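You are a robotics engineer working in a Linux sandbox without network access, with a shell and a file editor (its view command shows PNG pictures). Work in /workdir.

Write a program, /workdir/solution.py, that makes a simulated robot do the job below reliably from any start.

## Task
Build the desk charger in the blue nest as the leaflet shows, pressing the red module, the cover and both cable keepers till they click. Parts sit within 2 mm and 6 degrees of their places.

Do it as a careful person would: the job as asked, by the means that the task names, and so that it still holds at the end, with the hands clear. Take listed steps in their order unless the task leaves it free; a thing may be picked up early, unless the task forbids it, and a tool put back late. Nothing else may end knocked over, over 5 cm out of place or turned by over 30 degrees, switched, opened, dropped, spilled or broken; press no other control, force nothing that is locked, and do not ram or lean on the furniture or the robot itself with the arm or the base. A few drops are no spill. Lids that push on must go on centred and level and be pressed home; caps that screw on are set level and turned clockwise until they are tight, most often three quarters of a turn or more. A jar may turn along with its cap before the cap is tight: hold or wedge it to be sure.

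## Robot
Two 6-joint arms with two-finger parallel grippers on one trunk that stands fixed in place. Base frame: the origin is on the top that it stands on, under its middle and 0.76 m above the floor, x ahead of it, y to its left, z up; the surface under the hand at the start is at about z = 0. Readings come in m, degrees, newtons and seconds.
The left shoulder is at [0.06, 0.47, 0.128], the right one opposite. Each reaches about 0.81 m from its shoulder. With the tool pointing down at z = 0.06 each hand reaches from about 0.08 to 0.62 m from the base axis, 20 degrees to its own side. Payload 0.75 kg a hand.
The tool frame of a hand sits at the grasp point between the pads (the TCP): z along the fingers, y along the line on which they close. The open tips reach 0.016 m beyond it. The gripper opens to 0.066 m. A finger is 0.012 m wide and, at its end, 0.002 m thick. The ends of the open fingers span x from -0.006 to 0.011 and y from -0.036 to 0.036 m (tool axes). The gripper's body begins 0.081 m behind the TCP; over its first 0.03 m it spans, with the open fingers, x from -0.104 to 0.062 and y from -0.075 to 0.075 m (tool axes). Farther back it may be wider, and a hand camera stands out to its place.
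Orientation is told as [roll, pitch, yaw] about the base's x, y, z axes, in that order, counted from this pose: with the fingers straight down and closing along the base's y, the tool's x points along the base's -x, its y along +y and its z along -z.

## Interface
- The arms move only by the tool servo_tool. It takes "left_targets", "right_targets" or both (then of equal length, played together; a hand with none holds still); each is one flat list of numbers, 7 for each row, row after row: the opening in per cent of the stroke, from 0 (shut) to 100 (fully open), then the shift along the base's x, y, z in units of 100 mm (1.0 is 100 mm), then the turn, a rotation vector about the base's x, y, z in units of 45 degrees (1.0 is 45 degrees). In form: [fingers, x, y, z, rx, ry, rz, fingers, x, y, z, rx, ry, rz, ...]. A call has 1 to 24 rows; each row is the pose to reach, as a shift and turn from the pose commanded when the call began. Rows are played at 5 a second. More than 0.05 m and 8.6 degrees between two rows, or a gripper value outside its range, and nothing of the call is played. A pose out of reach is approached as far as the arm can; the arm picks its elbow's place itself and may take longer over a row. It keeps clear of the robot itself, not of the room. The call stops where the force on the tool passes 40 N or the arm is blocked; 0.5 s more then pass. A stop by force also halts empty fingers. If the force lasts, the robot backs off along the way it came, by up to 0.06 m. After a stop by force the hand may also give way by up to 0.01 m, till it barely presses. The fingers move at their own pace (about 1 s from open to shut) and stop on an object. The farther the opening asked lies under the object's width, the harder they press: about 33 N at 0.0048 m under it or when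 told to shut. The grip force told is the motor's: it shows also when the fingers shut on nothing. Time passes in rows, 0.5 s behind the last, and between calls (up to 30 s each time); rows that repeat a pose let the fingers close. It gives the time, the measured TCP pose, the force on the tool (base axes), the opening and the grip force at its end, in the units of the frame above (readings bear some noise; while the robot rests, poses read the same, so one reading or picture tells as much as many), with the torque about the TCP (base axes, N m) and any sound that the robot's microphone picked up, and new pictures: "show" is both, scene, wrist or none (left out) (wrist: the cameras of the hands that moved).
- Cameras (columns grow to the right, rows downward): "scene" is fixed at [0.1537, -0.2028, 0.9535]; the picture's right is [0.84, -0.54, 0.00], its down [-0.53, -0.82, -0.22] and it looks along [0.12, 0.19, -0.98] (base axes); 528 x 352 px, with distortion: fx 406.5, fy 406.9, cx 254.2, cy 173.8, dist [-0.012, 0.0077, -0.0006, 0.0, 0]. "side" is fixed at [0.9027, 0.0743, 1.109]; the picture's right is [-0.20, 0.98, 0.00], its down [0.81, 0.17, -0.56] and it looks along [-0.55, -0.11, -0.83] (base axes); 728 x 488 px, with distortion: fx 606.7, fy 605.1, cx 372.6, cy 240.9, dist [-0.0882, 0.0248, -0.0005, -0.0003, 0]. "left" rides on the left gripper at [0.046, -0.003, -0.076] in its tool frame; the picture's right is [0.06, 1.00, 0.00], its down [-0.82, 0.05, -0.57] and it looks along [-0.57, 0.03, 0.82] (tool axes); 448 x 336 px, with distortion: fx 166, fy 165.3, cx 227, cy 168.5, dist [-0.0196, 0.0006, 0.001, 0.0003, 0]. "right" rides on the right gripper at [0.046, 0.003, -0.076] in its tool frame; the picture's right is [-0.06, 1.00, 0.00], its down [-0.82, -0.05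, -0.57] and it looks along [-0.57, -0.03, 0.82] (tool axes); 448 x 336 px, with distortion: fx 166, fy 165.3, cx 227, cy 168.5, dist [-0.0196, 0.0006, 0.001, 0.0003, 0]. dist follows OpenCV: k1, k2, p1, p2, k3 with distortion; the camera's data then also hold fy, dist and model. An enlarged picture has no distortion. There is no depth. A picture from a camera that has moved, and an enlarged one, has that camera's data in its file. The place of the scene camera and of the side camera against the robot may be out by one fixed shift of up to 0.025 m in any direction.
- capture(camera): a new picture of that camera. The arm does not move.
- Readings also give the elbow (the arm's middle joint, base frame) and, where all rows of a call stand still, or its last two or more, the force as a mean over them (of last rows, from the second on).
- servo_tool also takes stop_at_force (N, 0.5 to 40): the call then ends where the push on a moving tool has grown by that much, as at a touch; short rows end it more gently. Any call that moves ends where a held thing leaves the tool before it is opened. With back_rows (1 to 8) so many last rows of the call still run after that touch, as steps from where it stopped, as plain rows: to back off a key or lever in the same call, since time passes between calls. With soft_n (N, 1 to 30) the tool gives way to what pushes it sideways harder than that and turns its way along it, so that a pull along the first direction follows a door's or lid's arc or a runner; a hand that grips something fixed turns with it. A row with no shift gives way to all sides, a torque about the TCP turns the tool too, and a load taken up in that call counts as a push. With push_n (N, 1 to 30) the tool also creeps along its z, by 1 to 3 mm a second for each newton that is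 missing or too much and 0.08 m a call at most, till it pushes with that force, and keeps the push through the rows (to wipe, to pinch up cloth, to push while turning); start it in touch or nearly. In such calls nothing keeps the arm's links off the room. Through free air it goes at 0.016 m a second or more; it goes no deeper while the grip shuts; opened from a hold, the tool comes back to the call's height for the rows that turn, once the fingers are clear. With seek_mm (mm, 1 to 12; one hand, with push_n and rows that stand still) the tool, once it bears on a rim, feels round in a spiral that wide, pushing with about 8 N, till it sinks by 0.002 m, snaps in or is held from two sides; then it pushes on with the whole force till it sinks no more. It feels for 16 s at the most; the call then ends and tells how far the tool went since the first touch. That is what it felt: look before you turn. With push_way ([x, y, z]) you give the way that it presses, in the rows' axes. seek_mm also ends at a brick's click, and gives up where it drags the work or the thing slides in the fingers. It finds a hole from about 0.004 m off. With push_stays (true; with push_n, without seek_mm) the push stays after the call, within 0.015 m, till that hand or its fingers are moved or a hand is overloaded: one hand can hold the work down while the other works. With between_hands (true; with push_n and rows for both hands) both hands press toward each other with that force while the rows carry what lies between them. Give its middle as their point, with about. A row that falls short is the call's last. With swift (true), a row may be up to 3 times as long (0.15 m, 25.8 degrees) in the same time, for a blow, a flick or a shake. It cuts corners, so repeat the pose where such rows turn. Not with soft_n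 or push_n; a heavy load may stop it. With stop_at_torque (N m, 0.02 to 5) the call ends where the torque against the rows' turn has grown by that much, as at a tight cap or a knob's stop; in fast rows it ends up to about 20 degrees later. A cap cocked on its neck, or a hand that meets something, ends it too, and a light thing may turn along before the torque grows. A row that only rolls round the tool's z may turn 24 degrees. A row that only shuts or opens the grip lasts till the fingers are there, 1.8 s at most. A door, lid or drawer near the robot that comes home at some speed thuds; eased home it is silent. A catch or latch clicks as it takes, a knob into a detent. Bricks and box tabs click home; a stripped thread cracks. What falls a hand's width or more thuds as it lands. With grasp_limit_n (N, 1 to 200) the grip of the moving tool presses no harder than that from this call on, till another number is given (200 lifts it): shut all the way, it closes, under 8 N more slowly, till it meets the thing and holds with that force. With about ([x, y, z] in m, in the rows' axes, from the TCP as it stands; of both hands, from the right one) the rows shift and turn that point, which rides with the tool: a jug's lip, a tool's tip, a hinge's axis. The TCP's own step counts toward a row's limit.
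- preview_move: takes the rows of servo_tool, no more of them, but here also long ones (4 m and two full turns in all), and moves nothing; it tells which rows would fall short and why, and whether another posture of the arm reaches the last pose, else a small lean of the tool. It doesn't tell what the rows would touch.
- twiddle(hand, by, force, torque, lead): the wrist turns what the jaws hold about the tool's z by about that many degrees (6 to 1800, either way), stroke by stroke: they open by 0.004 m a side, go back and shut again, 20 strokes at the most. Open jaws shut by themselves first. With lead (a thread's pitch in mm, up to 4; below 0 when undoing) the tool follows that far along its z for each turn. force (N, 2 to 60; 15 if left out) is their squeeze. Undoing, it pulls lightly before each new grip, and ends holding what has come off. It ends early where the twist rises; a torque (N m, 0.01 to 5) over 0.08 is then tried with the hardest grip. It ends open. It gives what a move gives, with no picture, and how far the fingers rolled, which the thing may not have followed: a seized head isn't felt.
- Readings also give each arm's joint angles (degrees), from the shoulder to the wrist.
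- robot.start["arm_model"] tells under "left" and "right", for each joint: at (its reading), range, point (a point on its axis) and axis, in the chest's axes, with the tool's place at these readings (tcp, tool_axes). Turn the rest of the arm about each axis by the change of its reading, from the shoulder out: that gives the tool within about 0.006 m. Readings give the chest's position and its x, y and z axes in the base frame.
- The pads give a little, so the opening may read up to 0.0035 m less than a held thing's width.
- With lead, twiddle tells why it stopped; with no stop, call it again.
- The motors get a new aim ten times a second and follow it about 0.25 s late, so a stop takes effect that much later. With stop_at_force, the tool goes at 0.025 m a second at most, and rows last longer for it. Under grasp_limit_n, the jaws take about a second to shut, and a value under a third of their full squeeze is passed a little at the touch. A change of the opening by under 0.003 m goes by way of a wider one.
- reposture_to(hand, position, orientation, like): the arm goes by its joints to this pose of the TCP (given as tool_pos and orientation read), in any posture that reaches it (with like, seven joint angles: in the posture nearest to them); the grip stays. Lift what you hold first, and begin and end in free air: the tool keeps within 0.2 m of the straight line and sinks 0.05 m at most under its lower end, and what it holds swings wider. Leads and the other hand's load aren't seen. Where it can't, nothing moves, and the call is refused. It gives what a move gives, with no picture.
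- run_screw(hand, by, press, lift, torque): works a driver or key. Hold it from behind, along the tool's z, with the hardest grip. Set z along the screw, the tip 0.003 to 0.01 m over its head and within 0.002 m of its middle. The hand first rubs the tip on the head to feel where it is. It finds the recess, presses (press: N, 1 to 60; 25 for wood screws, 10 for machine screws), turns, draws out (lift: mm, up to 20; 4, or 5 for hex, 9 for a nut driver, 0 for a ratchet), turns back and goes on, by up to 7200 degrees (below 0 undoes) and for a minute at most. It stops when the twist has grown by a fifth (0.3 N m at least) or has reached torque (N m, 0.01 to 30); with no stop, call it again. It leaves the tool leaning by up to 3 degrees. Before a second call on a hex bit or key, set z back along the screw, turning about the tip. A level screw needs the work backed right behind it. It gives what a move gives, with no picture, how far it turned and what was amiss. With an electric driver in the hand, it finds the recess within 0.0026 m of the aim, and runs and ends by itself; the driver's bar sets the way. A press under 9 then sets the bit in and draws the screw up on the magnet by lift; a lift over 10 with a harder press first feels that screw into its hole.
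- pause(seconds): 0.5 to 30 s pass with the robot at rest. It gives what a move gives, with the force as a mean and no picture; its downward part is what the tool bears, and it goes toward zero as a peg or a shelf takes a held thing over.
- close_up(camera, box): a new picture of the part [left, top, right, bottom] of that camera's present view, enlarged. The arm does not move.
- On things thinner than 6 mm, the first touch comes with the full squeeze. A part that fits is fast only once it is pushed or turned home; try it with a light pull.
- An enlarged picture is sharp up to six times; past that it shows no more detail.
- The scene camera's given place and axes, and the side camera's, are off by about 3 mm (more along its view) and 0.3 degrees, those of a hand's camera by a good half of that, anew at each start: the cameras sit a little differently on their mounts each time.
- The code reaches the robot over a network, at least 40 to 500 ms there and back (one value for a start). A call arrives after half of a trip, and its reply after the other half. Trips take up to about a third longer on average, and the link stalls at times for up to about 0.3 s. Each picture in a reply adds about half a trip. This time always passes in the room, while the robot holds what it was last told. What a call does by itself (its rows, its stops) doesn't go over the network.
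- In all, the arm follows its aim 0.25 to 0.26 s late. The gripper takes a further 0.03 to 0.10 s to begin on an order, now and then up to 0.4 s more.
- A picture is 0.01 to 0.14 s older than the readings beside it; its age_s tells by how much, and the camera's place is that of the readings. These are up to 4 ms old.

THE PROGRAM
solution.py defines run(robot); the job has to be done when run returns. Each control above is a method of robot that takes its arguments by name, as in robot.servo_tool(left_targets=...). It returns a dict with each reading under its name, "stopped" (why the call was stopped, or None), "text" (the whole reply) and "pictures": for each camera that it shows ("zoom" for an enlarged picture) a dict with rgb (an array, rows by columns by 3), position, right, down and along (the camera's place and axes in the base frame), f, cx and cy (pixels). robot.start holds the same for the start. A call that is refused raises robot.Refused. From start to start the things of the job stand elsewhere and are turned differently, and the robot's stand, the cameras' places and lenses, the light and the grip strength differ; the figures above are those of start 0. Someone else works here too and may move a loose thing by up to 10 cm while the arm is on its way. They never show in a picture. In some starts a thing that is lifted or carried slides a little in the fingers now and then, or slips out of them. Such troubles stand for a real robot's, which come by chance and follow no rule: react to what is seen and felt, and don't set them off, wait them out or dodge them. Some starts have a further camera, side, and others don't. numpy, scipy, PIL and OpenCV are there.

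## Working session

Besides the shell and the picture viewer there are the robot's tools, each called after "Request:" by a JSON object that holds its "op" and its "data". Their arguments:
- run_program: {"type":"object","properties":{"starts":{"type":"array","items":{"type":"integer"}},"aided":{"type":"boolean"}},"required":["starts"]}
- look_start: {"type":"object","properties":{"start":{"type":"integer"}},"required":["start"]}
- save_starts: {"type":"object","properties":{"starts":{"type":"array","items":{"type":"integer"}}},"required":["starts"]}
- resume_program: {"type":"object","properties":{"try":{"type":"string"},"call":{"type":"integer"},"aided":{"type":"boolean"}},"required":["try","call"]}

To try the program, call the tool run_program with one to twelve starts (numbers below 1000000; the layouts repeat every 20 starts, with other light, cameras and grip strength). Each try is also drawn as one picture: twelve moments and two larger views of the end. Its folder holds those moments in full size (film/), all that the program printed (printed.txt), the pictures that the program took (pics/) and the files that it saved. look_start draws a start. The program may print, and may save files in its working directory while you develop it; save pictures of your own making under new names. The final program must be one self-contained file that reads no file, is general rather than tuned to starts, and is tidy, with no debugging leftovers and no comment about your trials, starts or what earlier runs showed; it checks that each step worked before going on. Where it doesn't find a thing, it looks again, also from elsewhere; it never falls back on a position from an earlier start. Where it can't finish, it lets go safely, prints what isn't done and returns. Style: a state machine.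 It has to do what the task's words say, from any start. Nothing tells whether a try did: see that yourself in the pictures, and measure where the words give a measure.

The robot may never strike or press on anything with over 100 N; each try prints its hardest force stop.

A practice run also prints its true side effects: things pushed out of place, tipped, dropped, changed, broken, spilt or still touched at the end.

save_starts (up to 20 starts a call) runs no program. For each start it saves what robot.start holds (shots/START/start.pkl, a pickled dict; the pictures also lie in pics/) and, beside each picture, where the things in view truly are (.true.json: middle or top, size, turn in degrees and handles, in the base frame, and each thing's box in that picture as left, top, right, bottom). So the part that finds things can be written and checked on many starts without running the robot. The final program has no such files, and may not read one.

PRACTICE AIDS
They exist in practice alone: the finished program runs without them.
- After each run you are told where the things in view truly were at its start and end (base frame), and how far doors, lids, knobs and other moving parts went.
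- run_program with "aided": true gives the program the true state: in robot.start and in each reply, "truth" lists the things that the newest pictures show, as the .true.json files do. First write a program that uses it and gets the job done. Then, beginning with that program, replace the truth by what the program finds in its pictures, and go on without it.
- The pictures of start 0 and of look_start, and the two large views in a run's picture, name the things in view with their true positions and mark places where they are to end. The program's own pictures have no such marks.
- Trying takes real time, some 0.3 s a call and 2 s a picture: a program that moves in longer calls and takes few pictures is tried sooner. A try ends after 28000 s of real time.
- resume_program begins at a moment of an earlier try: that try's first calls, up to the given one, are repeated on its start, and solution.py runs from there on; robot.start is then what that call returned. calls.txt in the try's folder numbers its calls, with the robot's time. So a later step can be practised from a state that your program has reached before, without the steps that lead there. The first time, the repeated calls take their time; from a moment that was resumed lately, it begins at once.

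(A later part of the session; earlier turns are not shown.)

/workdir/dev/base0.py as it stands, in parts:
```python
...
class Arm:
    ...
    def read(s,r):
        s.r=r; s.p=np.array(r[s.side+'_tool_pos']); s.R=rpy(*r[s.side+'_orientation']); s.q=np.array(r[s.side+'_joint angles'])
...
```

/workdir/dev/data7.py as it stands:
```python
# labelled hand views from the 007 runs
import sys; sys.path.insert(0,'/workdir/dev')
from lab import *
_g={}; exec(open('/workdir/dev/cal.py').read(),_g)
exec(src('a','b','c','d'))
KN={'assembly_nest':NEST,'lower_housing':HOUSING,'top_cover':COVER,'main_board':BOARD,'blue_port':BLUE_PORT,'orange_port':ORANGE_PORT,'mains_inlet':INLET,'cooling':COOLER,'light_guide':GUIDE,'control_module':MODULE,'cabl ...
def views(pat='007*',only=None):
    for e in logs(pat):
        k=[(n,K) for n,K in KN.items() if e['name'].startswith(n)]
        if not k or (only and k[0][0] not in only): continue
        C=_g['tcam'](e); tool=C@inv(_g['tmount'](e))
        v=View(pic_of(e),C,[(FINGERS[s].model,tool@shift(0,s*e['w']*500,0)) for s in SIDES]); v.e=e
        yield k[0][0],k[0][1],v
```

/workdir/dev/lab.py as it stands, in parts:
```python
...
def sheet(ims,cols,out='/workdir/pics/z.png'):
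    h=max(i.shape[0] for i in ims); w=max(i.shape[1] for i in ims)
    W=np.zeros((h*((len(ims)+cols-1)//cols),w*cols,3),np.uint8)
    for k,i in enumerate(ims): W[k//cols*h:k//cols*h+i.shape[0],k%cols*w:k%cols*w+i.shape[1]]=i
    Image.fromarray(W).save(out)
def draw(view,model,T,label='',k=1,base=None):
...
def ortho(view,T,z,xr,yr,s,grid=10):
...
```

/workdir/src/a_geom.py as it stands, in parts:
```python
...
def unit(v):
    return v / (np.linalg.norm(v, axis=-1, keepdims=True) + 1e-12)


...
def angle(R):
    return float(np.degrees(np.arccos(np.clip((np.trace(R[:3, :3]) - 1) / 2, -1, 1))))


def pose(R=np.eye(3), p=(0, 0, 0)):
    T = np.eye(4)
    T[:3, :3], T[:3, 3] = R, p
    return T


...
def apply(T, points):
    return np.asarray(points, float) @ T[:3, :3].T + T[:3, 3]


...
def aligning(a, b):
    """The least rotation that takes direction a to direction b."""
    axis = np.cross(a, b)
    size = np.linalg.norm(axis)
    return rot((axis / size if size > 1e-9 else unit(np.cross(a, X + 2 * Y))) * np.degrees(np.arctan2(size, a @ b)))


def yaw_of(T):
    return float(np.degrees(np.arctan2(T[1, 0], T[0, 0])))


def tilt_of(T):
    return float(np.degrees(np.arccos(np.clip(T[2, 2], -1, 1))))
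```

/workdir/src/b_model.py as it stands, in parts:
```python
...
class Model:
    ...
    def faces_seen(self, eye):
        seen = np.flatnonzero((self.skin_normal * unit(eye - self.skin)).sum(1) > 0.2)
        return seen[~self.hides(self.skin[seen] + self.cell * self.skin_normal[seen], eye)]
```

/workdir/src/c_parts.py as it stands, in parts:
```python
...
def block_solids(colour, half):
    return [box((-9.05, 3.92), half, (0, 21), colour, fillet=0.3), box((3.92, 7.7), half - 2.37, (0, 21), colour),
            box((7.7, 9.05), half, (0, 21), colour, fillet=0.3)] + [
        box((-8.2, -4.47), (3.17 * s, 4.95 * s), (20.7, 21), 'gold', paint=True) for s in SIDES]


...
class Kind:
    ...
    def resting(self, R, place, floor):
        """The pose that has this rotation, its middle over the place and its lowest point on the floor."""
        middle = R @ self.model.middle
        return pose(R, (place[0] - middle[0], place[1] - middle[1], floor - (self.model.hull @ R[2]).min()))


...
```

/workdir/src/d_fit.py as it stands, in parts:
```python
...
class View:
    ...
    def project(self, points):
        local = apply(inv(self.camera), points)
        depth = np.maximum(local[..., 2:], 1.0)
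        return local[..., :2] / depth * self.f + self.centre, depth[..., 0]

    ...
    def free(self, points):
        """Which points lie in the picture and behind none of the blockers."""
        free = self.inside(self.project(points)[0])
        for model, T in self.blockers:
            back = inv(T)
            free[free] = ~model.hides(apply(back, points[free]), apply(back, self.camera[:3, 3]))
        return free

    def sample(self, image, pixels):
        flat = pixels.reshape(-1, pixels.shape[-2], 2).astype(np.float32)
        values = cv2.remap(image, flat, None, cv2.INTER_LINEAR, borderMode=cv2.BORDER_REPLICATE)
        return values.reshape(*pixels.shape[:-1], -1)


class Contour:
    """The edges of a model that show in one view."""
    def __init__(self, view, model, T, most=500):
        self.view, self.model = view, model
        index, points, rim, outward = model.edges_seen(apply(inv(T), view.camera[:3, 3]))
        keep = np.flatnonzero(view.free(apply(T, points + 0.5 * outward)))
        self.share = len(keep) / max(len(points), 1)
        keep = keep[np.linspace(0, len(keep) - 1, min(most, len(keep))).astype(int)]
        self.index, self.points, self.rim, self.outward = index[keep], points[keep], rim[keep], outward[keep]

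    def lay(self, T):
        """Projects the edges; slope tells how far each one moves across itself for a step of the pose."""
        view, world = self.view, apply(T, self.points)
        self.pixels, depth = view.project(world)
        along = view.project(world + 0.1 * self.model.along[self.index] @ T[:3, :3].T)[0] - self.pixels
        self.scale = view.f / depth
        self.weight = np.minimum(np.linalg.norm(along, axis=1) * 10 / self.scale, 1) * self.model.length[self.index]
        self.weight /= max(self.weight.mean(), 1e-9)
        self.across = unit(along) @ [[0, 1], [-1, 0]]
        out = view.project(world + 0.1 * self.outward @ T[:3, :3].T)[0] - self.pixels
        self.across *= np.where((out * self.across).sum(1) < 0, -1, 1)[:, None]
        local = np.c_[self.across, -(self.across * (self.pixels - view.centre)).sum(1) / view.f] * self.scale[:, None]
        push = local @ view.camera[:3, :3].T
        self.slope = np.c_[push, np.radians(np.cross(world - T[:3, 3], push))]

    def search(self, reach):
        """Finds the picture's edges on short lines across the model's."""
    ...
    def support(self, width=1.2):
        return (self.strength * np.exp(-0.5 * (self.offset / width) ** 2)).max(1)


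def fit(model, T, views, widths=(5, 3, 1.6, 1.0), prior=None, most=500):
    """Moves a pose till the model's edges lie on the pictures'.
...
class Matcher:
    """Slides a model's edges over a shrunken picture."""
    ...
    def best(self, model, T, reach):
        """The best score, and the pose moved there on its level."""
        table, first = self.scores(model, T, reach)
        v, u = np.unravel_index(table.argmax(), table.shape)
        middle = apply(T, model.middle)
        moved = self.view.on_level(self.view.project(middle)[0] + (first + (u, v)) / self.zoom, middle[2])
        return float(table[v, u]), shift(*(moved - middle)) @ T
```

```bash
cd /workdir; export OMP_NUM_THREADS=1 OPENBLAS_NUM_THREADS=1; sed -i 's/box((-8.2, -4.47), (3.17 \* s, 4.95 \* s), (20.7, 21)/box((-8.2, -4.47), (s * (0.386 * half - 0.9), s * (0.386 * half + 0.9)), (20.7, 21)/' src/c_parts.py; cat > /tmp/t.py <<'E'
exec(open('/workdir/dev/data7.py').read())
ims=[]
for n,K,v in views('007_start[83]',['mains_inlet']):
    t=v.e['truth']
    m=K.model; R=rot(Z*t['yaw']); c=np.array(t['centre'])*1000; T=pose(R,c-R@m.middle)
    M=Matcher(v,90/(v.f*m.size/v.project(c)[1])); s,T=M.best(m,T,35)
    T,s,_=fit(m,T,[v],(6,4,2.5,1.6,1.0),prior=(T,np.diag([.1,.1,.4,4,4,.1]))); print(s)
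    v.rgb=v.rgb*1.6
    ims+=[ortho(v,T,21,12,15,11,5)]
sheet(ims,6)
E
python /tmp/t.py
```

```text
0.5395728473503305
0.4450238838068624
0.46732992996290734
0.5516244828579825
0.5042076599892908
0.6190288312092279
```

View /workdir/pics/z.png

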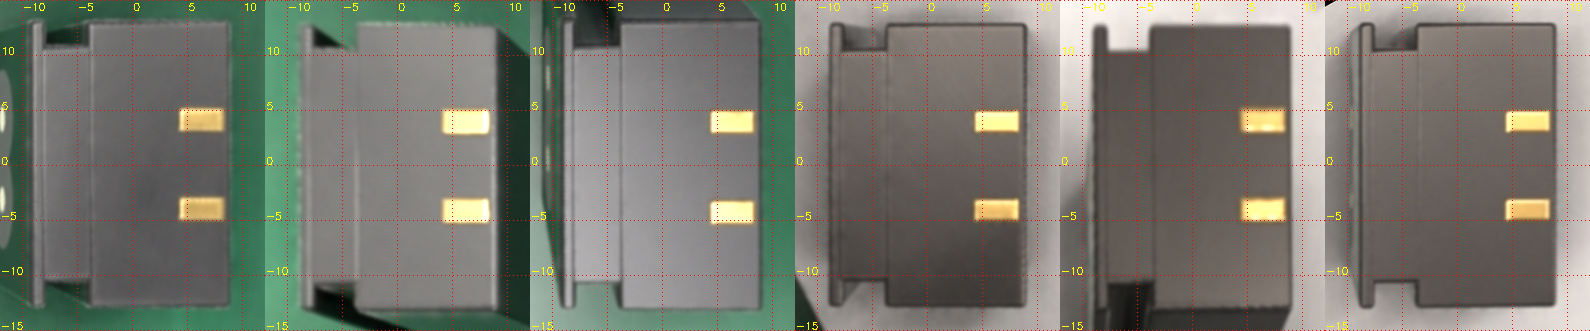

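```bash
cd /workdir; export OMP_NUM_THREADS=1 OPENBLAS_NUM_THREADS=1; sed -i 's/box((-8.2, -4.47), (s \* (0.386 \* half - 0.9), s \* (0.386 \* half + 0.9)), (20.7, 21)/box((-8.2, -4.47), (3.17 * s, 4.95 * s), (20.7, 21)/' src/c_parts.py
cat > src/e_find.py <<'E'


# ---------------------------------------------------------------- recognising things

# For each colour: its hue and how far that may be off, and its ranges of saturation and value.
SHADES = {
    'black': (0, 180, 0.0, 0.3, 0.0, 0.36), 'grey': (0, 180, 0.0, 0.2, 0.14, 0.68), 'metal': (0, 180, 0.0, 0.24, 0.12, 1.0),
    'steel': (0, 180, 0.0, 0.24, 0.33, 1.0), 'white': (0, 180, 0.0, 0.24, 0.5, 1.0),
    'blue': (219, 12, 0.3, 1.0, 0.15, 1.0), 'navy': (223, 12, 0.28, 1.0, 0.15, 0.85), 'red': (0, 10, 0.35, 1.0, 0.15, 1.0),
    'orange': (24, 8, 0.5, 1.0, 0.2, 1.0), 'gold': (42, 14, 0.25, 1.0, 0.3, 1.0), 'yellow': (53, 10, 0.38, 1.0, 0.2, 1.0),
    'green': (134, 18, 0.2, 1.0, 0.1, 0.9), 'mint': (124, 16, 0.27, 0.6, 0.3, 1.0),
}


def likeness(rgb, colour):
    """How well each pixel, in an array of rows, suits the colour: 0 to 1."""
    hue, off, s0, s1, v0, v1 = SHADES[colour]
    h, s, v = np.moveaxis(cv2.cvtColor(rgb / np.float32(255), cv2.COLOR_RGB2HSV), -1, 0)
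    miss = np.maximum.reduce([(np.abs((h - hue + 180) % 360 - 180) - off) / 10, (s0 - s) / 0.1,
                              (s - s1) / 0.1 * np.minimum(v / 0.25, 1) ** 2, (v0 - v) / 0.1, (v - v1) / 0.1])
    return np.clip(1 - miss, 0, 1)


def colour_match(view, model, T):
    """The share of the visible surface that has the right colour, and a bonus for each colour seen."""
    eye = apply(inv(T), view.camera[:3, 3])
    index = model.faces_seen(eye)
    index = index[view.free(apply(T, model.skin[index]))]
    if len(index) < 5:
        return 0.0, 0.0
    rgb = view.sample(view.rgb, view.project(apply(T, model.skin[index]))[0][None])
    weight = (model.skin_normal[index] * unit(eye - model.skin[index])).sum(1)
    total, bonus = 0.0, 0.0
    for k, colour in enumerate(model.colours):
        mine = model.skin_colour[index] == k
        if mine.any():
            match = likeness(rgb[:, mine], colour)[0] @ weight[mine]
            total += match
            bonus += (match / weight[mine].sum() - 0.5) * min(1.0, weight[mine].sum() / 4)
    return total / weight.sum(), bonus


class Sighting:
    """A pose of a thing, and how well one picture bears it out."""

    def __init__(self, view, model, T):
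        self.T, self.support, self.colour, self.score = T, 0.0, 0.0, -9.0
        contour = Contour(view, model, T, 700)
        self.share = contour.share
        if len(contour.index) > 5:
            contour.lay(T)
            contour.search(4)
            self.support = contour.support() @ contour.weight / contour.weight.sum()
            self.colour, bonus = colour_match(view, model, T)
            self.score = (self.support - 0.3) * np.sqrt(contour.length / (5 * model.size)) + 0.5 * (self.colour - 1) + 0.1 * bonus


def lying_ways(kind, step, rests=None):
    """The distinct rotations in which the thing may rest on a level surface."""
    ways = []
    for up in kind.rests if rests is None else rests:
        period = 360 / len(kind.twins) if abs(up[2]) > 0.5 else 360
        ways += [rot(Z * yaw) @ aligning(up, Z) for yaw in np.arange(0, period, step)]
    return ways


def twin_near(kind, T, near):
    """Of the poses in which the thing looks the same as in T, the one nearest to another."""
    return min((T @ twin for twin in kind.twins), key=lambda U: angle(U @ inv(near)))


def distinct(kind, poses, most):
    kept = []
    for T in poses:
        middle = apply(T, kind.model.middle)
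        if all(np.linalg.norm(middle - apply(U, kind.model.middle)) > 0.25 * kind.model.size
               or angle(twin_near(kind, T, U) @ inv(U)) > 17 for U in kept):
            kept.append(T)
        if len(kept) == most:
            break
    return kept


def recognise(view, kind, place, floors, reach):
    """The likeliest poses of a thing whose middle is within reach of a place, best first."""
    model = kind.model
    scale = view.f / view.project(np.array([place[0], place[1], max(floors)]))[1]
    matcher = Matcher(view, 80 / (scale * model.size))
    widths = [w for w in (14, 9, 6, 4, 2.5, 1.6) if w < 0.04 * scale * model.size] + [1.0]

    def matched(poses, span, most):
        ranked = sorted((matcher.best(model, T, span * scale) for T in poses), key=lambda found: -found[0])
        return distinct(kind, [T for _, T in ranked], most)

    def fitted(poses):
        hold = np.diag([0.02, 0.02, 0.05, 0.02, 0.02, 0.01])
        return [Sighting(view, model, fit(model, T, [view], widths, (T, hold), 300)[0]) for T in poses]

    flat = matched([kind.resting(R, place, floor) for R in lying_ways(kind, 10) for floor in floors], reach, 8)
    found = fitted(flat)
    if max(s.support for s in found) < 0.72:
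        leaning = [kind.resting(rot(rot(Z * way) @ X * lean) @ T[:3, :3], apply(T, model.middle), min(floors))
                   for T in flat[:4] for way in range(0, 360, 45) for lean in (17, 34)]
        found += fitted(matched(leaning, 0.25 * model.size, 5))
    found.sort(key=lambda s: -s.score)
    kept = distinct(kind, [s.T for s in found], 5)
    return [s for s in found if any(s.T is T for T in kept)]
E
python - <<'E'
s=open('/workdir/src/d_fit.py').read()
s=s.replace('''        self.share = len(keep) / max(len(points), 1)
        keep = keep[np.linspace(0, len(keep) - 1, min(most, len(keep))).astype(int)]
''','''        self.share, self.thinning = len(keep) / max(len(points), 1), max(len(keep) / most, 1)
        keep = keep[np.linspace(0, len(keep) - 1, min(most, len(keep))).astype(int)]
''').replace('''        self.weight /= max(self.weight.mean(), 1e-9)
''','''        self.length = self.weight.sum() * self.thinning
        self.weight /= max(self.weight.mean(), 1e-9)
''')
open('/workdir/src/d_fit.py','w').write(s)
E
cat > dev/t_rec.py <<'E'
exec(open('/workdir/dev/data7.py').read())
rng=np.random.default_rng(0); bad=[]
for n,K,v in views(sys.argv[1]):
    if n=='assembly_nest' and v.e['name'][-1]!='0': continue
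    t=v.e['truth']; c=np.array(t['centre'])*1000; m=K.model
    fl=[0] if t['foot_top_z'][0]<0.004 else [12]
    t0=time.time(); F=recognise(v,K,c+np.r_[rng.normal(0,3,2),0],fl,15); s=F[0]
    dy=(yaw_of(s.T)-t['yaw']+(180 if n=='mains_inlet' else 0)); per=360/len(K.twins); dy=(dy+per/2)%per-per/2
    err=apply(s.T,m.middle)-c; ok=abs(tilt_of(s.T)-t['tilt'])<5 and np.linalg.norm(err)<8 and (t['tilt']>45 or abs(dy)<5)
    print(v.e['run'][9:],v.e['name'][:6],'OK ' if ok else 'BAD','tilt %d/%d dy %.0f'%(tilt_of(s.T),t['tilt'],dy),'sup %.2f col %.2f'%(s.support,s.colour),' '.join('%.2f'%f.score for f in F[:3]),'%.1fs'%(time.time()-t0))
    if not ok: bad.append(draw(v,m,s.T,v.e['run']+v.e['name']))
if bad: sheet(bad[:8],4,'/workdir/pics/bad%s.png'%sys.argv[2])
E
(python dev/t_rec.py '007_start[03]' a > /tmp/o1 2>&1 & python dev/t_rec.py '007_start[81]*' b > /tmp/o2 2>&1; wait); paste /tmp/o1 /tmp/o2 | cut -c1-160
```

```text
Traceback (most recent call last):	Traceback (most recent call last):
  File "/workdir/dev/t_rec.py", line 7, in <module>	  File "/workdir/dev/t_rec.py", line 7, in <module>
    t0=time.time(); F=recognise(v,K,c+np.r_[rng.normal(0,3,2),0],fl,15); s=F[0]	    t0=time.time(); F=recognise(v,K,c+np.r_[rng.normal(0,3,2),0],fl,15); s=F[0]
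NameError: name 'recognise' is not defined	NameError: name 'recognise' is not defined
```

```bash
cd /workdir; export OMP_NUM_THREADS=1 OPENBLAS_NUM_THREADS=1; sed -i "s/src('a','b','c','d')/src('a','b','c','d','e')/" dev/data7.py
(python dev/t_rec.py '007_start[03]' a > /tmp/o1 2>&1 & python dev/t_rec.py '007_start[81]*' b > /tmp/o2 2>&1; wait); paste /tmp/o1 /tmp/o2 | cut -c1-160
```

```text
0 lower_ OK  tilt 22/23 dy 0 sup 0.77 col 0.78 0.55 0.43 -0.10 0.3s	14 lower_ OK  tilt 0/0 dy -0 sup 0.74 col 0.98 0.71 0.61 0.03 0.3s
0 lower_ OK  tilt 22/23 dy 0 sup 0.79 col 0.87 0.74 0.56 -0.01 0.3s	14 lower_ OK  tilt 0/0 dy 0 sup 0.77 col 0.95 0.71 0.62 -0.28 0.3s
0 lower_ OK  tilt 23/23 dy 0 sup 0.78 col 0.83 0.67 0.47 0.03 0.5s	14 lower_ OK  tilt 0/0 dy -0 sup 0.71 col 0.92 0.55 0.48 0.04 0.5s
0 mains_ OK  tilt 1/0 dy -0 sup 0.67 col 0.76 0.27 0.26 0.12 0.4s	14 mains_ BAD tilt 5/0 dy -1 sup 0.63 col 0.99 0.36 0.30 0.26 0.4s
0 mains_ OK  tilt 0/0 dy -0 sup 0.79 col 0.96 0.59 0.48 0.33 0.3s	14 mains_ OK  tilt 0/0 dy -1 sup 0.71 col 0.99 0.52 0.41 0.28 0.4s
0 mains_ BAD tilt 5/0 dy 0 sup 0.72 col 1.00 0.45 0.33 0.17 0.5s	14 mains_ OK  tilt 0/0 dy -0 sup 0.75 col 0.96 0.49 0.40 0.29 0.3s
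0 orange OK  tilt 0/0 dy 0 sup 0.87 col 1.00 0.56 0.46 0.33 0.3s	14 blue_p OK  tilt 0/0 dy 0 sup 0.76 col 0.97 0.59 0.53 0.34 0.3s
0 orange OK  tilt 0/0 dy 0 sup 0.81 col 1.00 0.61 0.53 0.38 0.3s	14 blue_p OK  tilt 1/0 dy 0 sup 0.81 col 0.99 0.51 0.37 0.23 0.2s
0 orange OK  tilt 0/0 dy 0 sup 0.74 col 1.00 0.54 0.44 0.40 0.3s	14 blue_p OK  tilt 1/0 dy 0 sup 0.68 col 0.78 0.27 0.27 0.24 0.4s
0 light_ BAD tilt 2/2 dy -7 sup 0.71 col 0.98 0.33 0.12 0.10 0.2s	14 orange OK  tilt 2/0 dy 0 sup 0.84 col 1.00 0.54 0.46 0.36 0.2s
0 light_ BAD tilt 2/2 dy 7 sup 0.79 col 1.00 0.38 -0.32 -0.38 0.1s	14 orange OK  tilt 0/0 dy 0 sup 0.80 col 0.99 0.62 0.54 0.35 0.3s
0 light_ BAD tilt 2/2 dy 6 sup 0.75 col 1.00 0.36 -0.30 -0.37 0.1s	14 orange OK  tilt 0/0 dy 0 sup 0.80 col 1.00 0.56 0.48 0.36 0.3s
0 contro OK  tilt 88/90 dy -54 sup 0.76 col 0.97 0.69 0.01 -0.03 0.2s	14 coolin BAD tilt 117/53 dy -2 sup 0.43 col 0.91 0.20 0.07 0.05 0.5s
0 contro BAD tilt 69/90 dy -6 sup 0.76 col 0.98 0.68 0.13 -0.04 0.2s	14 coolin BAD tilt 84/53 dy 78 sup 0.50 col 0.86 0.19 0.18 0.15 0.6s
0 contro OK  tilt 93/90 dy -38 sup 0.62 col 0.87 0.43 0.01 -0.04 0.3s	14 contro BAD tilt 71/90 dy -67 sup 0.60 col 0.92 0.42 0.38 0.10 0.3s
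0 assemb OK  tilt 0/0 dy 0 sup 0.90 col 0.98 0.80 -0.12 -0.44 0.2s	14 contro OK  tilt 88/90 dy -35 sup 0.65 col 0.92 0.54 0.05 -0.08 0.3s
0 assemb OK  tilt 0/0 dy 1 sup 0.75 col 0.99 0.65 0.04 -0.16 0.2s	14 top_co OK  tilt 0/0 dy -0 sup 0.95 col 1.00 0.52 0.30 0.06 0.2s
0 main_b OK  tilt 18/19 dy 0 sup 0.67 col 0.95 0.76 -0.38 -0.51 0.5s	14 top_co OK  tilt 0/0 dy 0 sup 0.89 col 1.00 0.57 0.40 -0.18 0.2s
0 main_b OK  tilt 18/19 dy 0 sup 0.57 col 0.94 0.56 -0.18 -0.32 0.5s	14 top_co OK  tilt 0/0 dy -0 sup 0.94 col 1.00 0.60 0.32 -0.16 0.2s
0 main_b OK  tilt 17/19 dy 0 sup 0.63 col 0.95 0.69 -0.38 -0.40 0.5s	14 cable_ OK  tilt 27/28 dy 0 sup 0.63 col 1.00 0.37 0.23 0.16 0.3s
0 blue_p OK  tilt 89/90 dy -56 sup 0.61 col 0.91 0.33 0.28 0.27 0.4s	14 cable_ BAD tilt 89/28 dy -75 sup 0.66 col 1.00 0.36 0.34 0.24 0.3s
0 coolin OK  tilt 0/0 dy 1 sup 0.69 col 1.00 0.59 0.53 0.49 0.5s	14 cable_ OK  tilt 25/28 dy 0 sup 0.63 col 1.00 0.37 0.23 0.17 0.3s
0 coolin OK  tilt 0/0 dy 0 sup 0.66 col 0.99 0.56 0.50 0.00 0.5s	14 assemb OK  tilt 0/0 dy -0 sup 0.91 col 0.83 0.64 -0.14 -0.29 0.2s
0 coolin OK  tilt 0/0 dy 0 sup 0.70 col 0.98 0.53 0.46 0.40 0.5s	14 assemb OK  tilt 0/0 dy -0 sup 0.83 col 0.97 0.75 -0.35 -0.41 0.2s
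0 top_co OK  tilt 10/10 dy -0 sup 0.89 col 1.00 0.51 0.27 -0.41 0.2s	14 main_b OK  tilt 24/25 dy 0 sup 0.68 col 0.95 0.78 -0.15 -0.36 0.5s
0 top_co OK  tilt 10/10 dy -0 sup 0.92 col 1.00 0.57 0.36 -0.11 0.2s	14 main_b OK  tilt 25/25 dy -0 sup 0.62 col 0.94 0.63 -0.28 -0.35 0.5s
0 top_co OK  tilt 6/10 dy -0 sup 0.80 col 0.99 0.50 0.38 -0.18 0.2s	14 main_b OK  tilt 24/25 dy -0 sup 0.69 col 0.96 0.81 -0.16 -0.36 0.5s
0 cable_ OK  tilt 0/0 dy -0 sup 0.73 col 0.99 0.45 0.34 0.21 0.3s	14 light_ OK  tilt 3/2 dy 3 sup 0.78 col 1.00 0.32 -0.23 -0.36 0.1s
0 cable_ OK  tilt 0/0 dy -0 sup 0.64 col 0.97 0.35 0.16 0.06 0.3s	14 light_ BAD tilt 1/2 dy -6 sup 0.71 col 0.95 0.32 0.05 0.05 0.2s
0 cable_ OK  tilt 0/0 dy -0 sup 0.62 col 0.97 0.33 0.14 0.13 0.3s	14 cable_ OK  tilt 31/32 dy -1 sup 0.81 col 0.99 0.54 0.07 0.06 0.2s
0 cable_ OK  tilt 0/0 dy -0 sup 0.62 col 0.99 0.36 0.15 0.15 0.3s	14 cable_ OK  tilt 31/32 dy -1 sup 0.82 col 0.98 0.54 0.19 0.11 0.3s
0 cable_ OK  tilt 0/0 dy 0 sup 0.66 col 0.98 0.38 0.17 0.10 0.3s	14 cable_ OK  tilt 31/32 dy -1 sup 0.78 col 1.00 0.49 0.25 0.25 0.3s
0 cable_ OK  tilt 2/0 dy 0 sup 0.58 col 1.00 0.32 0.13 0.10 0.3s	8 assemb OK  tilt 0/0 dy 0 sup 0.83 col 0.97 0.66 -0.17 -0.42 0.2s
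3 mains_ OK  tilt 1/0 dy 0 sup 0.73 col 0.90 0.44 0.34 0.23 0.3s	8 lower_ OK  tilt 0/0 dy -0 sup 0.74 col 0.89 0.64 0.48 -0.22 0.3s
3 mains_ OK  tilt 0/0 dy 0 sup 0.65 col 0.89 0.41 0.31 0.15 0.4s	8 lower_ OK  tilt 0/0 dy -0 sup 0.74 col 0.87 0.64 0.55 -0.23 0.3s
3 mains_ OK  tilt 1/0 dy 0 sup 0.68 col 0.89 0.44 0.35 0.18 0.4s	8 lower_ OK  tilt 0/0 dy -0 sup 0.76 col 0.73 0.53 0.42 -0.26 0.2s
3 coolin OK  tilt 90/90 dy 73 sup 0.72 col 0.97 0.76 0.76 0.13 0.5s	8 main_b OK  tilt 0/0 dy 0 sup 0.73 col 0.96 0.81 -0.32 -0.57 0.3s
3 assemb OK  tilt 0/0 dy -0 sup 0.79 col 0.99 0.70 -0.01 -0.29 0.2s	8 main_b OK  tilt 0/0 dy 0 sup 0.67 col 0.92 0.73 -0.20 -0.40 0.5s
3 assemb OK  tilt 1/0 dy -0 sup 0.87 col 0.98 0.72 -0.08 -0.14 0.2s	8 main_b OK  tilt 0/0 dy 0 sup 0.68 col 0.95 0.77 -0.32 -0.34 0.5s
3 lower_ OK  tilt 0/0 dy -0 sup 0.79 col 0.95 0.72 0.63 -0.24 0.2s	8 mains_ OK  tilt 1/0 dy 0 sup 0.84 col 1.00 0.54 0.38 0.30 0.3s
3 lower_ OK  tilt 0/0 dy -0 sup 0.83 col 0.82 0.75 0.37 -0.35 0.2s	8 mains_ OK  tilt 0/0 dy -0 sup 0.76 col 0.99 0.58 0.48 0.22 0.3s
3 lower_ OK  tilt 0/0 dy -0 sup 0.78 col 0.96 0.77 0.63 -0.05 0.2s	8 mains_ OK  tilt 3/0 dy 0 sup 0.84 col 1.00 0.53 0.41 0.12 0.3s
3 main_b OK  tilt 0/0 dy -0 sup 0.71 col 0.89 0.71 -0.37 -0.55 0.5s	8 contro OK  tilt 87/90 dy 17 sup 0.74 col 0.94 0.65 0.01 -0.05 0.2s
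3 main_b OK  tilt 1/0 dy -0 sup 0.69 col 0.95 0.78 -0.47 -0.50 0.6s	8 top_co OK  tilt 0/0 dy -0 sup 0.92 col 1.00 0.51 0.16 0.08 0.2s
3 main_b OK  tilt 0/0 dy -0 sup 0.73 col 0.92 0.74 -0.14 -0.45 0.3s	8 top_co OK  tilt 0/0 dy 0 sup 0.87 col 1.00 0.55 0.30 -0.09 0.2s
3 blue_p OK  tilt 1/0 dy -0 sup 0.75 col 0.99 0.51 0.41 0.34 0.3s	8 top_co OK  tilt 0/0 dy -0 sup 0.90 col 1.00 0.53 0.16 -0.04 0.2s
3 blue_p OK  tilt 0/0 dy -0 sup 0.74 col 0.98 0.52 0.43 0.33 0.3s	8 cable_ OK  tilt 0/0 dy -0 sup 0.86 col 0.99 0.54 0.31 0.21 0.2s
3 blue_p OK  tilt 0/0 dy -0 sup 0.80 col 0.99 0.59 0.45 0.27 0.3s	8 cable_ OK  tilt 0/0 dy -0 sup 0.78 col 0.98 0.51 0.28 0.20 0.2s
3 orange OK  tilt 0/0 dy -0 sup 0.71 col 0.97 0.52 0.46 0.28 0.3s	8 cable_ OK  tilt 0/0 dy 0 sup 0.80 col 0.98 0.52 0.30 0.14 0.2s
3 orange OK  tilt 0/0 dy -0 sup 0.78 col 0.98 0.58 0.52 0.19 0.3s	8 blue_p OK  tilt 4/0 dy 0 sup 0.81 col 0.98 0.51 0.27 0.26 0.3s
3 orange OK  tilt 0/0 dy -1 sup 0.76 col 0.91 0.56 0.50 0.38 0.3s	8 blue_p OK  tilt 0/0 dy 0 sup 0.74 col 0.97 0.56 0.46 0.36 0.3s
3 light_ OK  tilt 2/2 dy -2 sup 0.79 col 1.00 0.40 -0.07 -0.09 0.1s	8 blue_p OK  tilt 0/0 dy 0 sup 0.78 col 0.99 0.53 0.42 0.20 0.3s
3 light_ OK  tilt 1/2 dy -2 sup 0.65 col 0.97 0.28 -0.03 -0.03 0.2s	8 orange OK  tilt 0/0 dy 1 sup 0.77 col 0.90 0.55 0.50 0.34 0.3s
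3 light_ OK  tilt 1/2 dy -2 sup 0.71 col 0.91 0.30 0.01 -0.01 0.2s	8 coolin OK  tilt 91/90 dy -85 sup 0.64 col 1.00 0.63 0.60 0.58 0.5s
3 contro BAD tilt 5/0 dy 0 sup 0.82 col 1.00 0.48 -0.31 -0.39 0.2s	8 coolin OK  tilt 90/90 dy -41 sup 0.81 col 1.00 0.97 0.93 0.27 0.3s
3 contro OK  tilt 0/0 dy 0 sup 0.74 col 0.96 0.48 -0.22 -0.41 0.2s	8 light_ OK  tilt 91/90 dy 5 sup 0.78 col 0.96 0.40 0.20 -0.15 0.1s
3 contro BAD tilt 36/0 dy -0 sup 0.83 col 1.00 0.47 0.36 -0.22 0.3s	8 light_ OK  tilt 92/90 dy 4 sup 0.76 col 0.92 0.35 0.18 -0.23 0.1s
3 top_co OK  tilt 0/0 dy -0 sup 0.93 col 1.00 0.52 0.08 -0.14 0.2s	8 light_ OK  tilt 88/90 dy 3 sup 0.77 col 0.84 0.32 0.16 0.03 0.1s
3 top_co OK  tilt 0/0 dy -0 sup 0.92 col 1.00 0.55 0.14 -0.22 0.2s	8 cable_ OK  tilt 0/0 dy 0 sup 0.69 col 0.96 0.36 0.23 0.18 0.3s
3 top_co OK  tilt 0/0 dy -0 sup 0.80 col 0.99 0.50 0.36 0.02 0.2s	8 cable_ OK  tilt 0/0 dy 0 sup 0.66 col 1.00 0.41 0.19 0.15 0.3s
3 cable_ OK  tilt 89/90 dy -12 sup 0.72 col 0.96 0.43 0.23 0.16 0.3s	8 cable_ OK  tilt 0/0 dy 0 sup 0.73 col 1.00 0.46 0.24 0.21 0.2s
3 cable_ OK  tilt 88/90 dy 2 sup 0.87 col 0.98 0.53 0.33 0.32 0.2s	8 assemb OK  tilt 0/0 dy 1 sup 0.82 col 0.98 0.73 -0.48 -0.51 0.2s
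3 cable_ OK  tilt 0/0 dy 0 sup 0.86 col 1.00 0.57 0.32 0.25 0.2s	
3 cable_ OK  tilt 2/0 dy -0 sup 0.79 col 0.97 0.50 0.26 0.17 0.2s	
3 cable_ OK  tilt 0/0 dy 0 sup 0.86 col 0.99 0.59 0.32 0.20 0.2s	
```

```bash
cd /workdir; ls; ls src dev; wc -l src/*.py; cat src/a_geom.py src/b_model.py
```

```text
dev
pics
runs
shots
solution.py
src
start0
dev:
base0.py
cad.py
cad_bak1.py
cal.py
data7.py
e1.py
e2.py
e3.py
e4.py
e5.py
e6.py
e7.py
lab.py
mont.py
nest_poses.pkl
t3.py
t6.py
t7.py
t_rec.py
tune.py

src:
a_geom.py
b_model.py
c_parts.py
d_fit.py
e_find.py
   82 src/a_geom.py
  185 src/b_model.py
  142 src/c_parts.py
  187 src/d_fit.py
  107 src/e_find.py
  703 total
"""Builds the desk charger in the blue nest.

Lengths are in mm and angles in degrees unless said otherwise; a pose is a 4x4 matrix.
"""
import collections
import functools
import itertools

import cv2
import numpy as np
from scipy.spatial import ConvexHull
from scipy.spatial.transform import Rotation

cv2.setNumThreads(1)

# ---------------------------------------------------------------- poses

X, Y, Z = np.eye(3)
DOWN = np.diag([-1.0, 1.0, -1.0])


def unit(v):
    return v / (np.linalg.norm(v, axis=-1, keepdims=True) + 1e-12)


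def rot(vector):
    return cv2.Rodrigues(np.radians(np.array(vector, float)))[0]


def rotvec(R):
    return Rotation.from_matrix(R).as_rotvec(degrees=True)


def angle(R):
    return float(np.degrees(np.arccos(np.clip((np.trace(R[:3, :3]) - 1) / 2, -1, 1))))


def pose(R=np.eye(3), p=(0, 0, 0)):
    T = np.eye(4)
    T[:3, :3], T[:3, 3] = R, p
    return T


def shift(x, y, z):
    return pose(p=(x, y, z))


def turn(axis, degrees):
    return pose(rot(np.asarray(axis, float) * degrees))


def inv(T):
    return pose(T[:3, :3].T, -T[:3, :3].T @ T[:3, 3])


def apply(T, points):
    return np.asarray(points, float) @ T[:3, :3].T + T[:3, 3]


def nudged(T, step):
    """T shifted by step[:3] and turned about its origin by step[3:], in the outer frame's axes."""
    return pose(rot(step[3:]) @ T[:3, :3], T[:3, 3] + step[:3])


def gap(A, B):
    """The step that nudges B onto A."""
    return np.r_[A[:3, 3] - B[:3, 3], rotvec(A[:3, :3] @ B[:3, :3].T)]


def aligning(a, b):
    """The least rotation that takes direction a to direction b."""
    axis = np.cross(a, b)
    size = np.linalg.norm(axis)
    return rot((axis / size if size > 1e-9 else unit(np.cross(a, X + 2 * Y))) * np.degrees(np.arctan2(size, a @ b)))


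def yaw_of(T):
    return float(np.degrees(np.arctan2(T[1, 0], T[0, 0])))


def tilt_of(T):
    return float(np.degrees(np.arccos(np.clip(T[2, 2], -1, 1))))


# ---------------------------------------------------------------- solid models

class Solid:
    """A convex body. Without a colour it is a cut; with paint it only colours what is there."""

    def __init__(self, points, colour, fillet=0.0, paint=False):
        self.points, self.colour, self.fillet, self.paint = np.array(points, float), colour, fillet, paint

    def prepare(self):
        hull = ConvexHull(self.points)
        _, first, face = np.unique(np.round(hull.equations, 3) + 0.0, axis=0, return_index=True, return_inverse=True)
        self.planes, face = hull.equations[first], face.ravel()
        self.low, self.high = self.points.min(0), self.points.max(0)
        self.triangles = [(corners, face[i]) for i, corners in enumerate(hull.simplices)]
        self.edges = [(*np.delete(corners, k), face[i], face[j])
                      for i, corners in enumerate(hull.simplices)
                      for k, j in enumerate(hull.neighbors[i]) if face[i] < face[j]]

    def holds(self, points):
        near = np.flatnonzero(((points >= self.low - 1e-6) & (points <= self.high + 1e-6)).all(1))
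        return near[(points[near] @ self.planes[:, :3].T + self.planes[:, 3] <= 1e-6).all(1)]


def outline(u, v, radius=0.0, steps=4):
    """The corners of a rectangle with rounded corners; a number for u or v is a half width."""
    (u0, u1), (v0, v1) = [(-s, s) if np.isscalar(s) else sorted(s) for s in (u, v)]
    if not radius:
        return np.array([(u1, v1), (u0, v1), (u0, v0), (u1, v0)])
    centres = [(u1 - radius, v1 - radius), (u0 + radius, v1 - radius), (u0 + radius, v0 + radius), (u1 - radius, v0 + radius)]
    return np.array([np.add(c, radius * np.array([np.cos(a), np.sin(a)]))
                     for k, c in enumerate(centres) for a in np.pi / 2 * (k + np.linspace(0, 1, steps + 1))])


def circle(u, v, radius, steps=20):
    a = np.linspace(0, 2 * np.pi, steps, endpoint=False)
    return np.c_[u + radius * np.cos(a), v + radius * np.sin(a)]


def loft(layers, colour, axis=2, **options):
    """The solid through (outline, height) layers stacked along an axis."""
    return Solid(np.vstack([np.insert(shape, axis, height, axis=1) for shape, height in layers]), colour, **options)


def box(x, y, z, colour, radius=0.0, **options):
    return loft([(outline(x, y, radius), h) for h in ((-z, z) if np.isscalar(z) else z)], colour, **options)


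def lathe(x, y, profile, colour, steps=20, **options):
    return loft([(circle(x, y, r, steps), h) for r, h in profile], colour, **options)


class Model:
    """Solids laid over one another in order, with samples of the edges and faces that result."""

    RING = np.radians(np.arange(2.5, 360, 5))

    def __init__(self, solids, spacing, cell):
        self.solids, self.cell = solids, cell
        for solid in solids:
            solid.prepare()
        self.colours = sorted({s.colour for s in solids if s.colour})
        corners = np.vstack([s.points for s in solids if s.colour and not s.paint])
        self.hull = corners[ConvexHull(corners).vertices]
        self.low, self.high = corners.min(0), corners.max(0)
        self.size = float(np.linalg.norm(self.high - self.low))
        self.middle = (self.low + self.high) / 2
        self.sample_edges(spacing)
        self.sample_faces(spacing * 1.5)
        self.fill_grid()

    def material(self, points):
        """The index of each point's colour, or -1 in the air."""
        found = np.full(len(points), -1, np.int8)
        for solid in self.solids:
            inside = solid.holds(points)
            if solid.paint:
                inside = inside[found[inside] >= 0]
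            found[inside] = self.colours.index(solid.colour) if solid.colour else -1
        return found

    def sample_edges(self, spacing):
        rows = []
        for s, solid in enumerate(self.solids):
            for a, b, f, g in solid.edges:
                length = np.linalg.norm(solid.points[a] - solid.points[b])
                count = max(1, round(length / spacing))
                if length > 0.15:
                    rows += [(*(solid.points[a] * (1 - t) + solid.points[b] * t), *(solid.points[b] - solid.points[a]) / length,
                              *solid.planes[f, :3], *solid.planes[g, :3], length / count, solid.fillet, s, a, b, t)
                             for t in (np.arange(count) + 0.5) / count]
        rows = np.array(rows)
        point, along, u = rows[:, 0:3], rows[:, 3:6], rows[:, 6:9]
        v = np.cross(along, u)

        def around(a):
            return np.cos(a)[..., None] * u[:, None] + np.sin(a)[..., None] * v[:, None]

        ring = self.material((point[:, None] + 0.12 * around(self.RING[None])).reshape(-1, 3)).reshape(len(rows), -1)
        air = ring < 0
        begins, ends = air & ~np.roll(air, 1, 1), air & ~np.roll(air, -1, 1)
        first, last, each = begins.argmax(1), ends.argmax(1), np.arange(len(rows))
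        sides = np.c_[ring[each, first - 1], ring[each, (last + 1) % len(self.RING)]]
        bend = air.sum(1) * 5 - 180
        normals = around(np.c_[self.RING[first] + np.radians(87.5), self.RING[last] - np.radians(87.5)])
        crease = (np.abs(bend) > 33) | (sides[:, 0] != sides[:, 1])
        keep = (begins.sum(1) == 1) & (crease | (bend > 7))
        _, once = np.unique(np.round(point[keep] / 0.1), axis=0, return_index=True)
        keep = np.flatnonzero(keep)[np.sort(once)]
        self.point, self.along, self.normals = point[keep], along[keep], normals[keep]
        self.crease, self.convex, self.sides = crease[keep], bend[keep] > 7, sides[keep]
        self.length = rows[keep, 12]
        self.fillet = rows[keep, 13] * (bend[keep] > 33)
        self.origin = rows[keep, 14:]

    def sample_faces(self, spacing):
        points, normals, faces = [], [], []
        for s, solid in enumerate(self.solids):
            for corners, face in solid.triangles if not solid.paint else ():
                a, b, c = solid.points[corners]
                k = np.arange(int(np.linalg.norm(np.cross(b - a, c - a)) / 2 / spacing ** 2 + 0.7))
                uv = (0.5 + np.outer(k + 1, (0.7548776662, 0.5698402910))) % 1
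                uv[uv.sum(1) > 1] = 1 - uv[uv.sum(1) > 1]
                points.append(a + uv @ [b - a, c - a])
                normals.append(np.tile(solid.planes[face, :3] * (1 if solid.colour else -1), (len(k), 1)))
                faces.append(np.full(len(k), s * 1000 + face))
        points, normals, faces = np.vstack(points), np.vstack(normals), np.concatenate(faces)
        inner = self.material(points - 0.05 * normals)
        keep = (inner >= 0) & (self.material(points + 0.05 * normals) < 0)
        self.skin, self.skin_normal, self.skin_colour = points[keep], normals[keep], inner[keep]

    def fill_grid(self):
        shape = np.ceil((self.high - self.low) / self.cell).astype(int) + 2
        self.corner = self.low - self.cell
        self.grid = np.zeros(shape, bool)
        for solid in self.solids:
            if solid.paint:
                continue
            low = np.clip(((solid.low - self.corner) / self.cell).astype(int), 0, shape - 1)
            high = np.clip(((solid.high - self.corner) / self.cell).astype(int) + 1, 1, shape)
            cells = np.stack(np.mgrid[low[0]:high[0], low[1]:high[1], low[2]:high[2]], -1).reshape(-1, 3)
            for chunk in np.array_split(cells, len(cells) // 50000 + 1):
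                self.grid[tuple(chunk[solid.holds(self.corner + (chunk + 0.5) * self.cell)].T)] = bool(solid.colour)

    def filled(self, points):
        cells = ((points - self.corner) / self.cell).astype(np.int32)
        np.clip(cells, 0, np.array(self.grid.shape) - 1, out=cells)
        return self.grid[cells[..., 0], cells[..., 1], cells[..., 2]]

    def hides(self, points, eye):
        """Whether the model lies between each point and the eye, both in the model's frame."""
        ray = unit(eye - points) + 1e-9
        a, b = (self.low - points) / ray, (self.high - points) / ray
        enter = np.maximum(np.minimum(a, b).max(1), 1.5 * self.cell)
        leave = np.minimum(np.maximum(a, b).min(1), np.linalg.norm(eye - points, axis=1))
        hit = np.zeros(len(points), bool)
        through = np.flatnonzero(leave > enter)
        if len(through):
            span = (leave - enter)[through]
            steps = np.linspace(0, 1, int(np.clip(span.max() / (2 * self.cell), 4, 60)), dtype=np.float32)
            reach = (enter[through, None] + span[:, None] * steps).astype(np.float32)
            path = points[through, None].astype(np.float32) + reach[..., None] * ray[through, None].astype(np.float32)
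            hit[through] = self.filled(path).any(1)
        return hit

    def edges_seen(self, eye):
        """The indices of the edge samples that show from the eye, their places, and which are outlines."""
        ray = unit(eye - self.point)
        facing = np.einsum('nkj,nj->nk', self.normals, ray)
        rim = self.convex & ((facing > 0).sum(1) == 1)
        seen = np.flatnonzero(rim | (self.crease & (facing > 0).all(1)))
        normals, ray, rim = self.normals[seen], ray[seen], rim[seen]
        middle = unit(normals.sum(1))
        grazing = unit(np.cross(self.along[seen], ray))
        grazing *= np.sign((grazing * middle).sum(1))[:, None]
        outward = np.where(rim[:, None], grazing, middle)
        depth = 1 / np.maximum((middle * normals[:, 0]).sum(1), 0.3)
        points = self.point[seen] + self.fillet[seen, None] * (outward - middle * depth[:, None])
        clear = ~self.hides(self.point[seen] + self.cell * outward, eye)
        return seen[clear], points[clear], rim[clear], outward[clear]

    def faces_seen(self, eye):
        seen = np.flatnonzero((self.skin_normal * unit(eye - self.skin)).sum(1) > 0.2)
        return seen[~self.hides(self.skin[seen] + self.cell * self.skin_normal[seen], eye)]
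```

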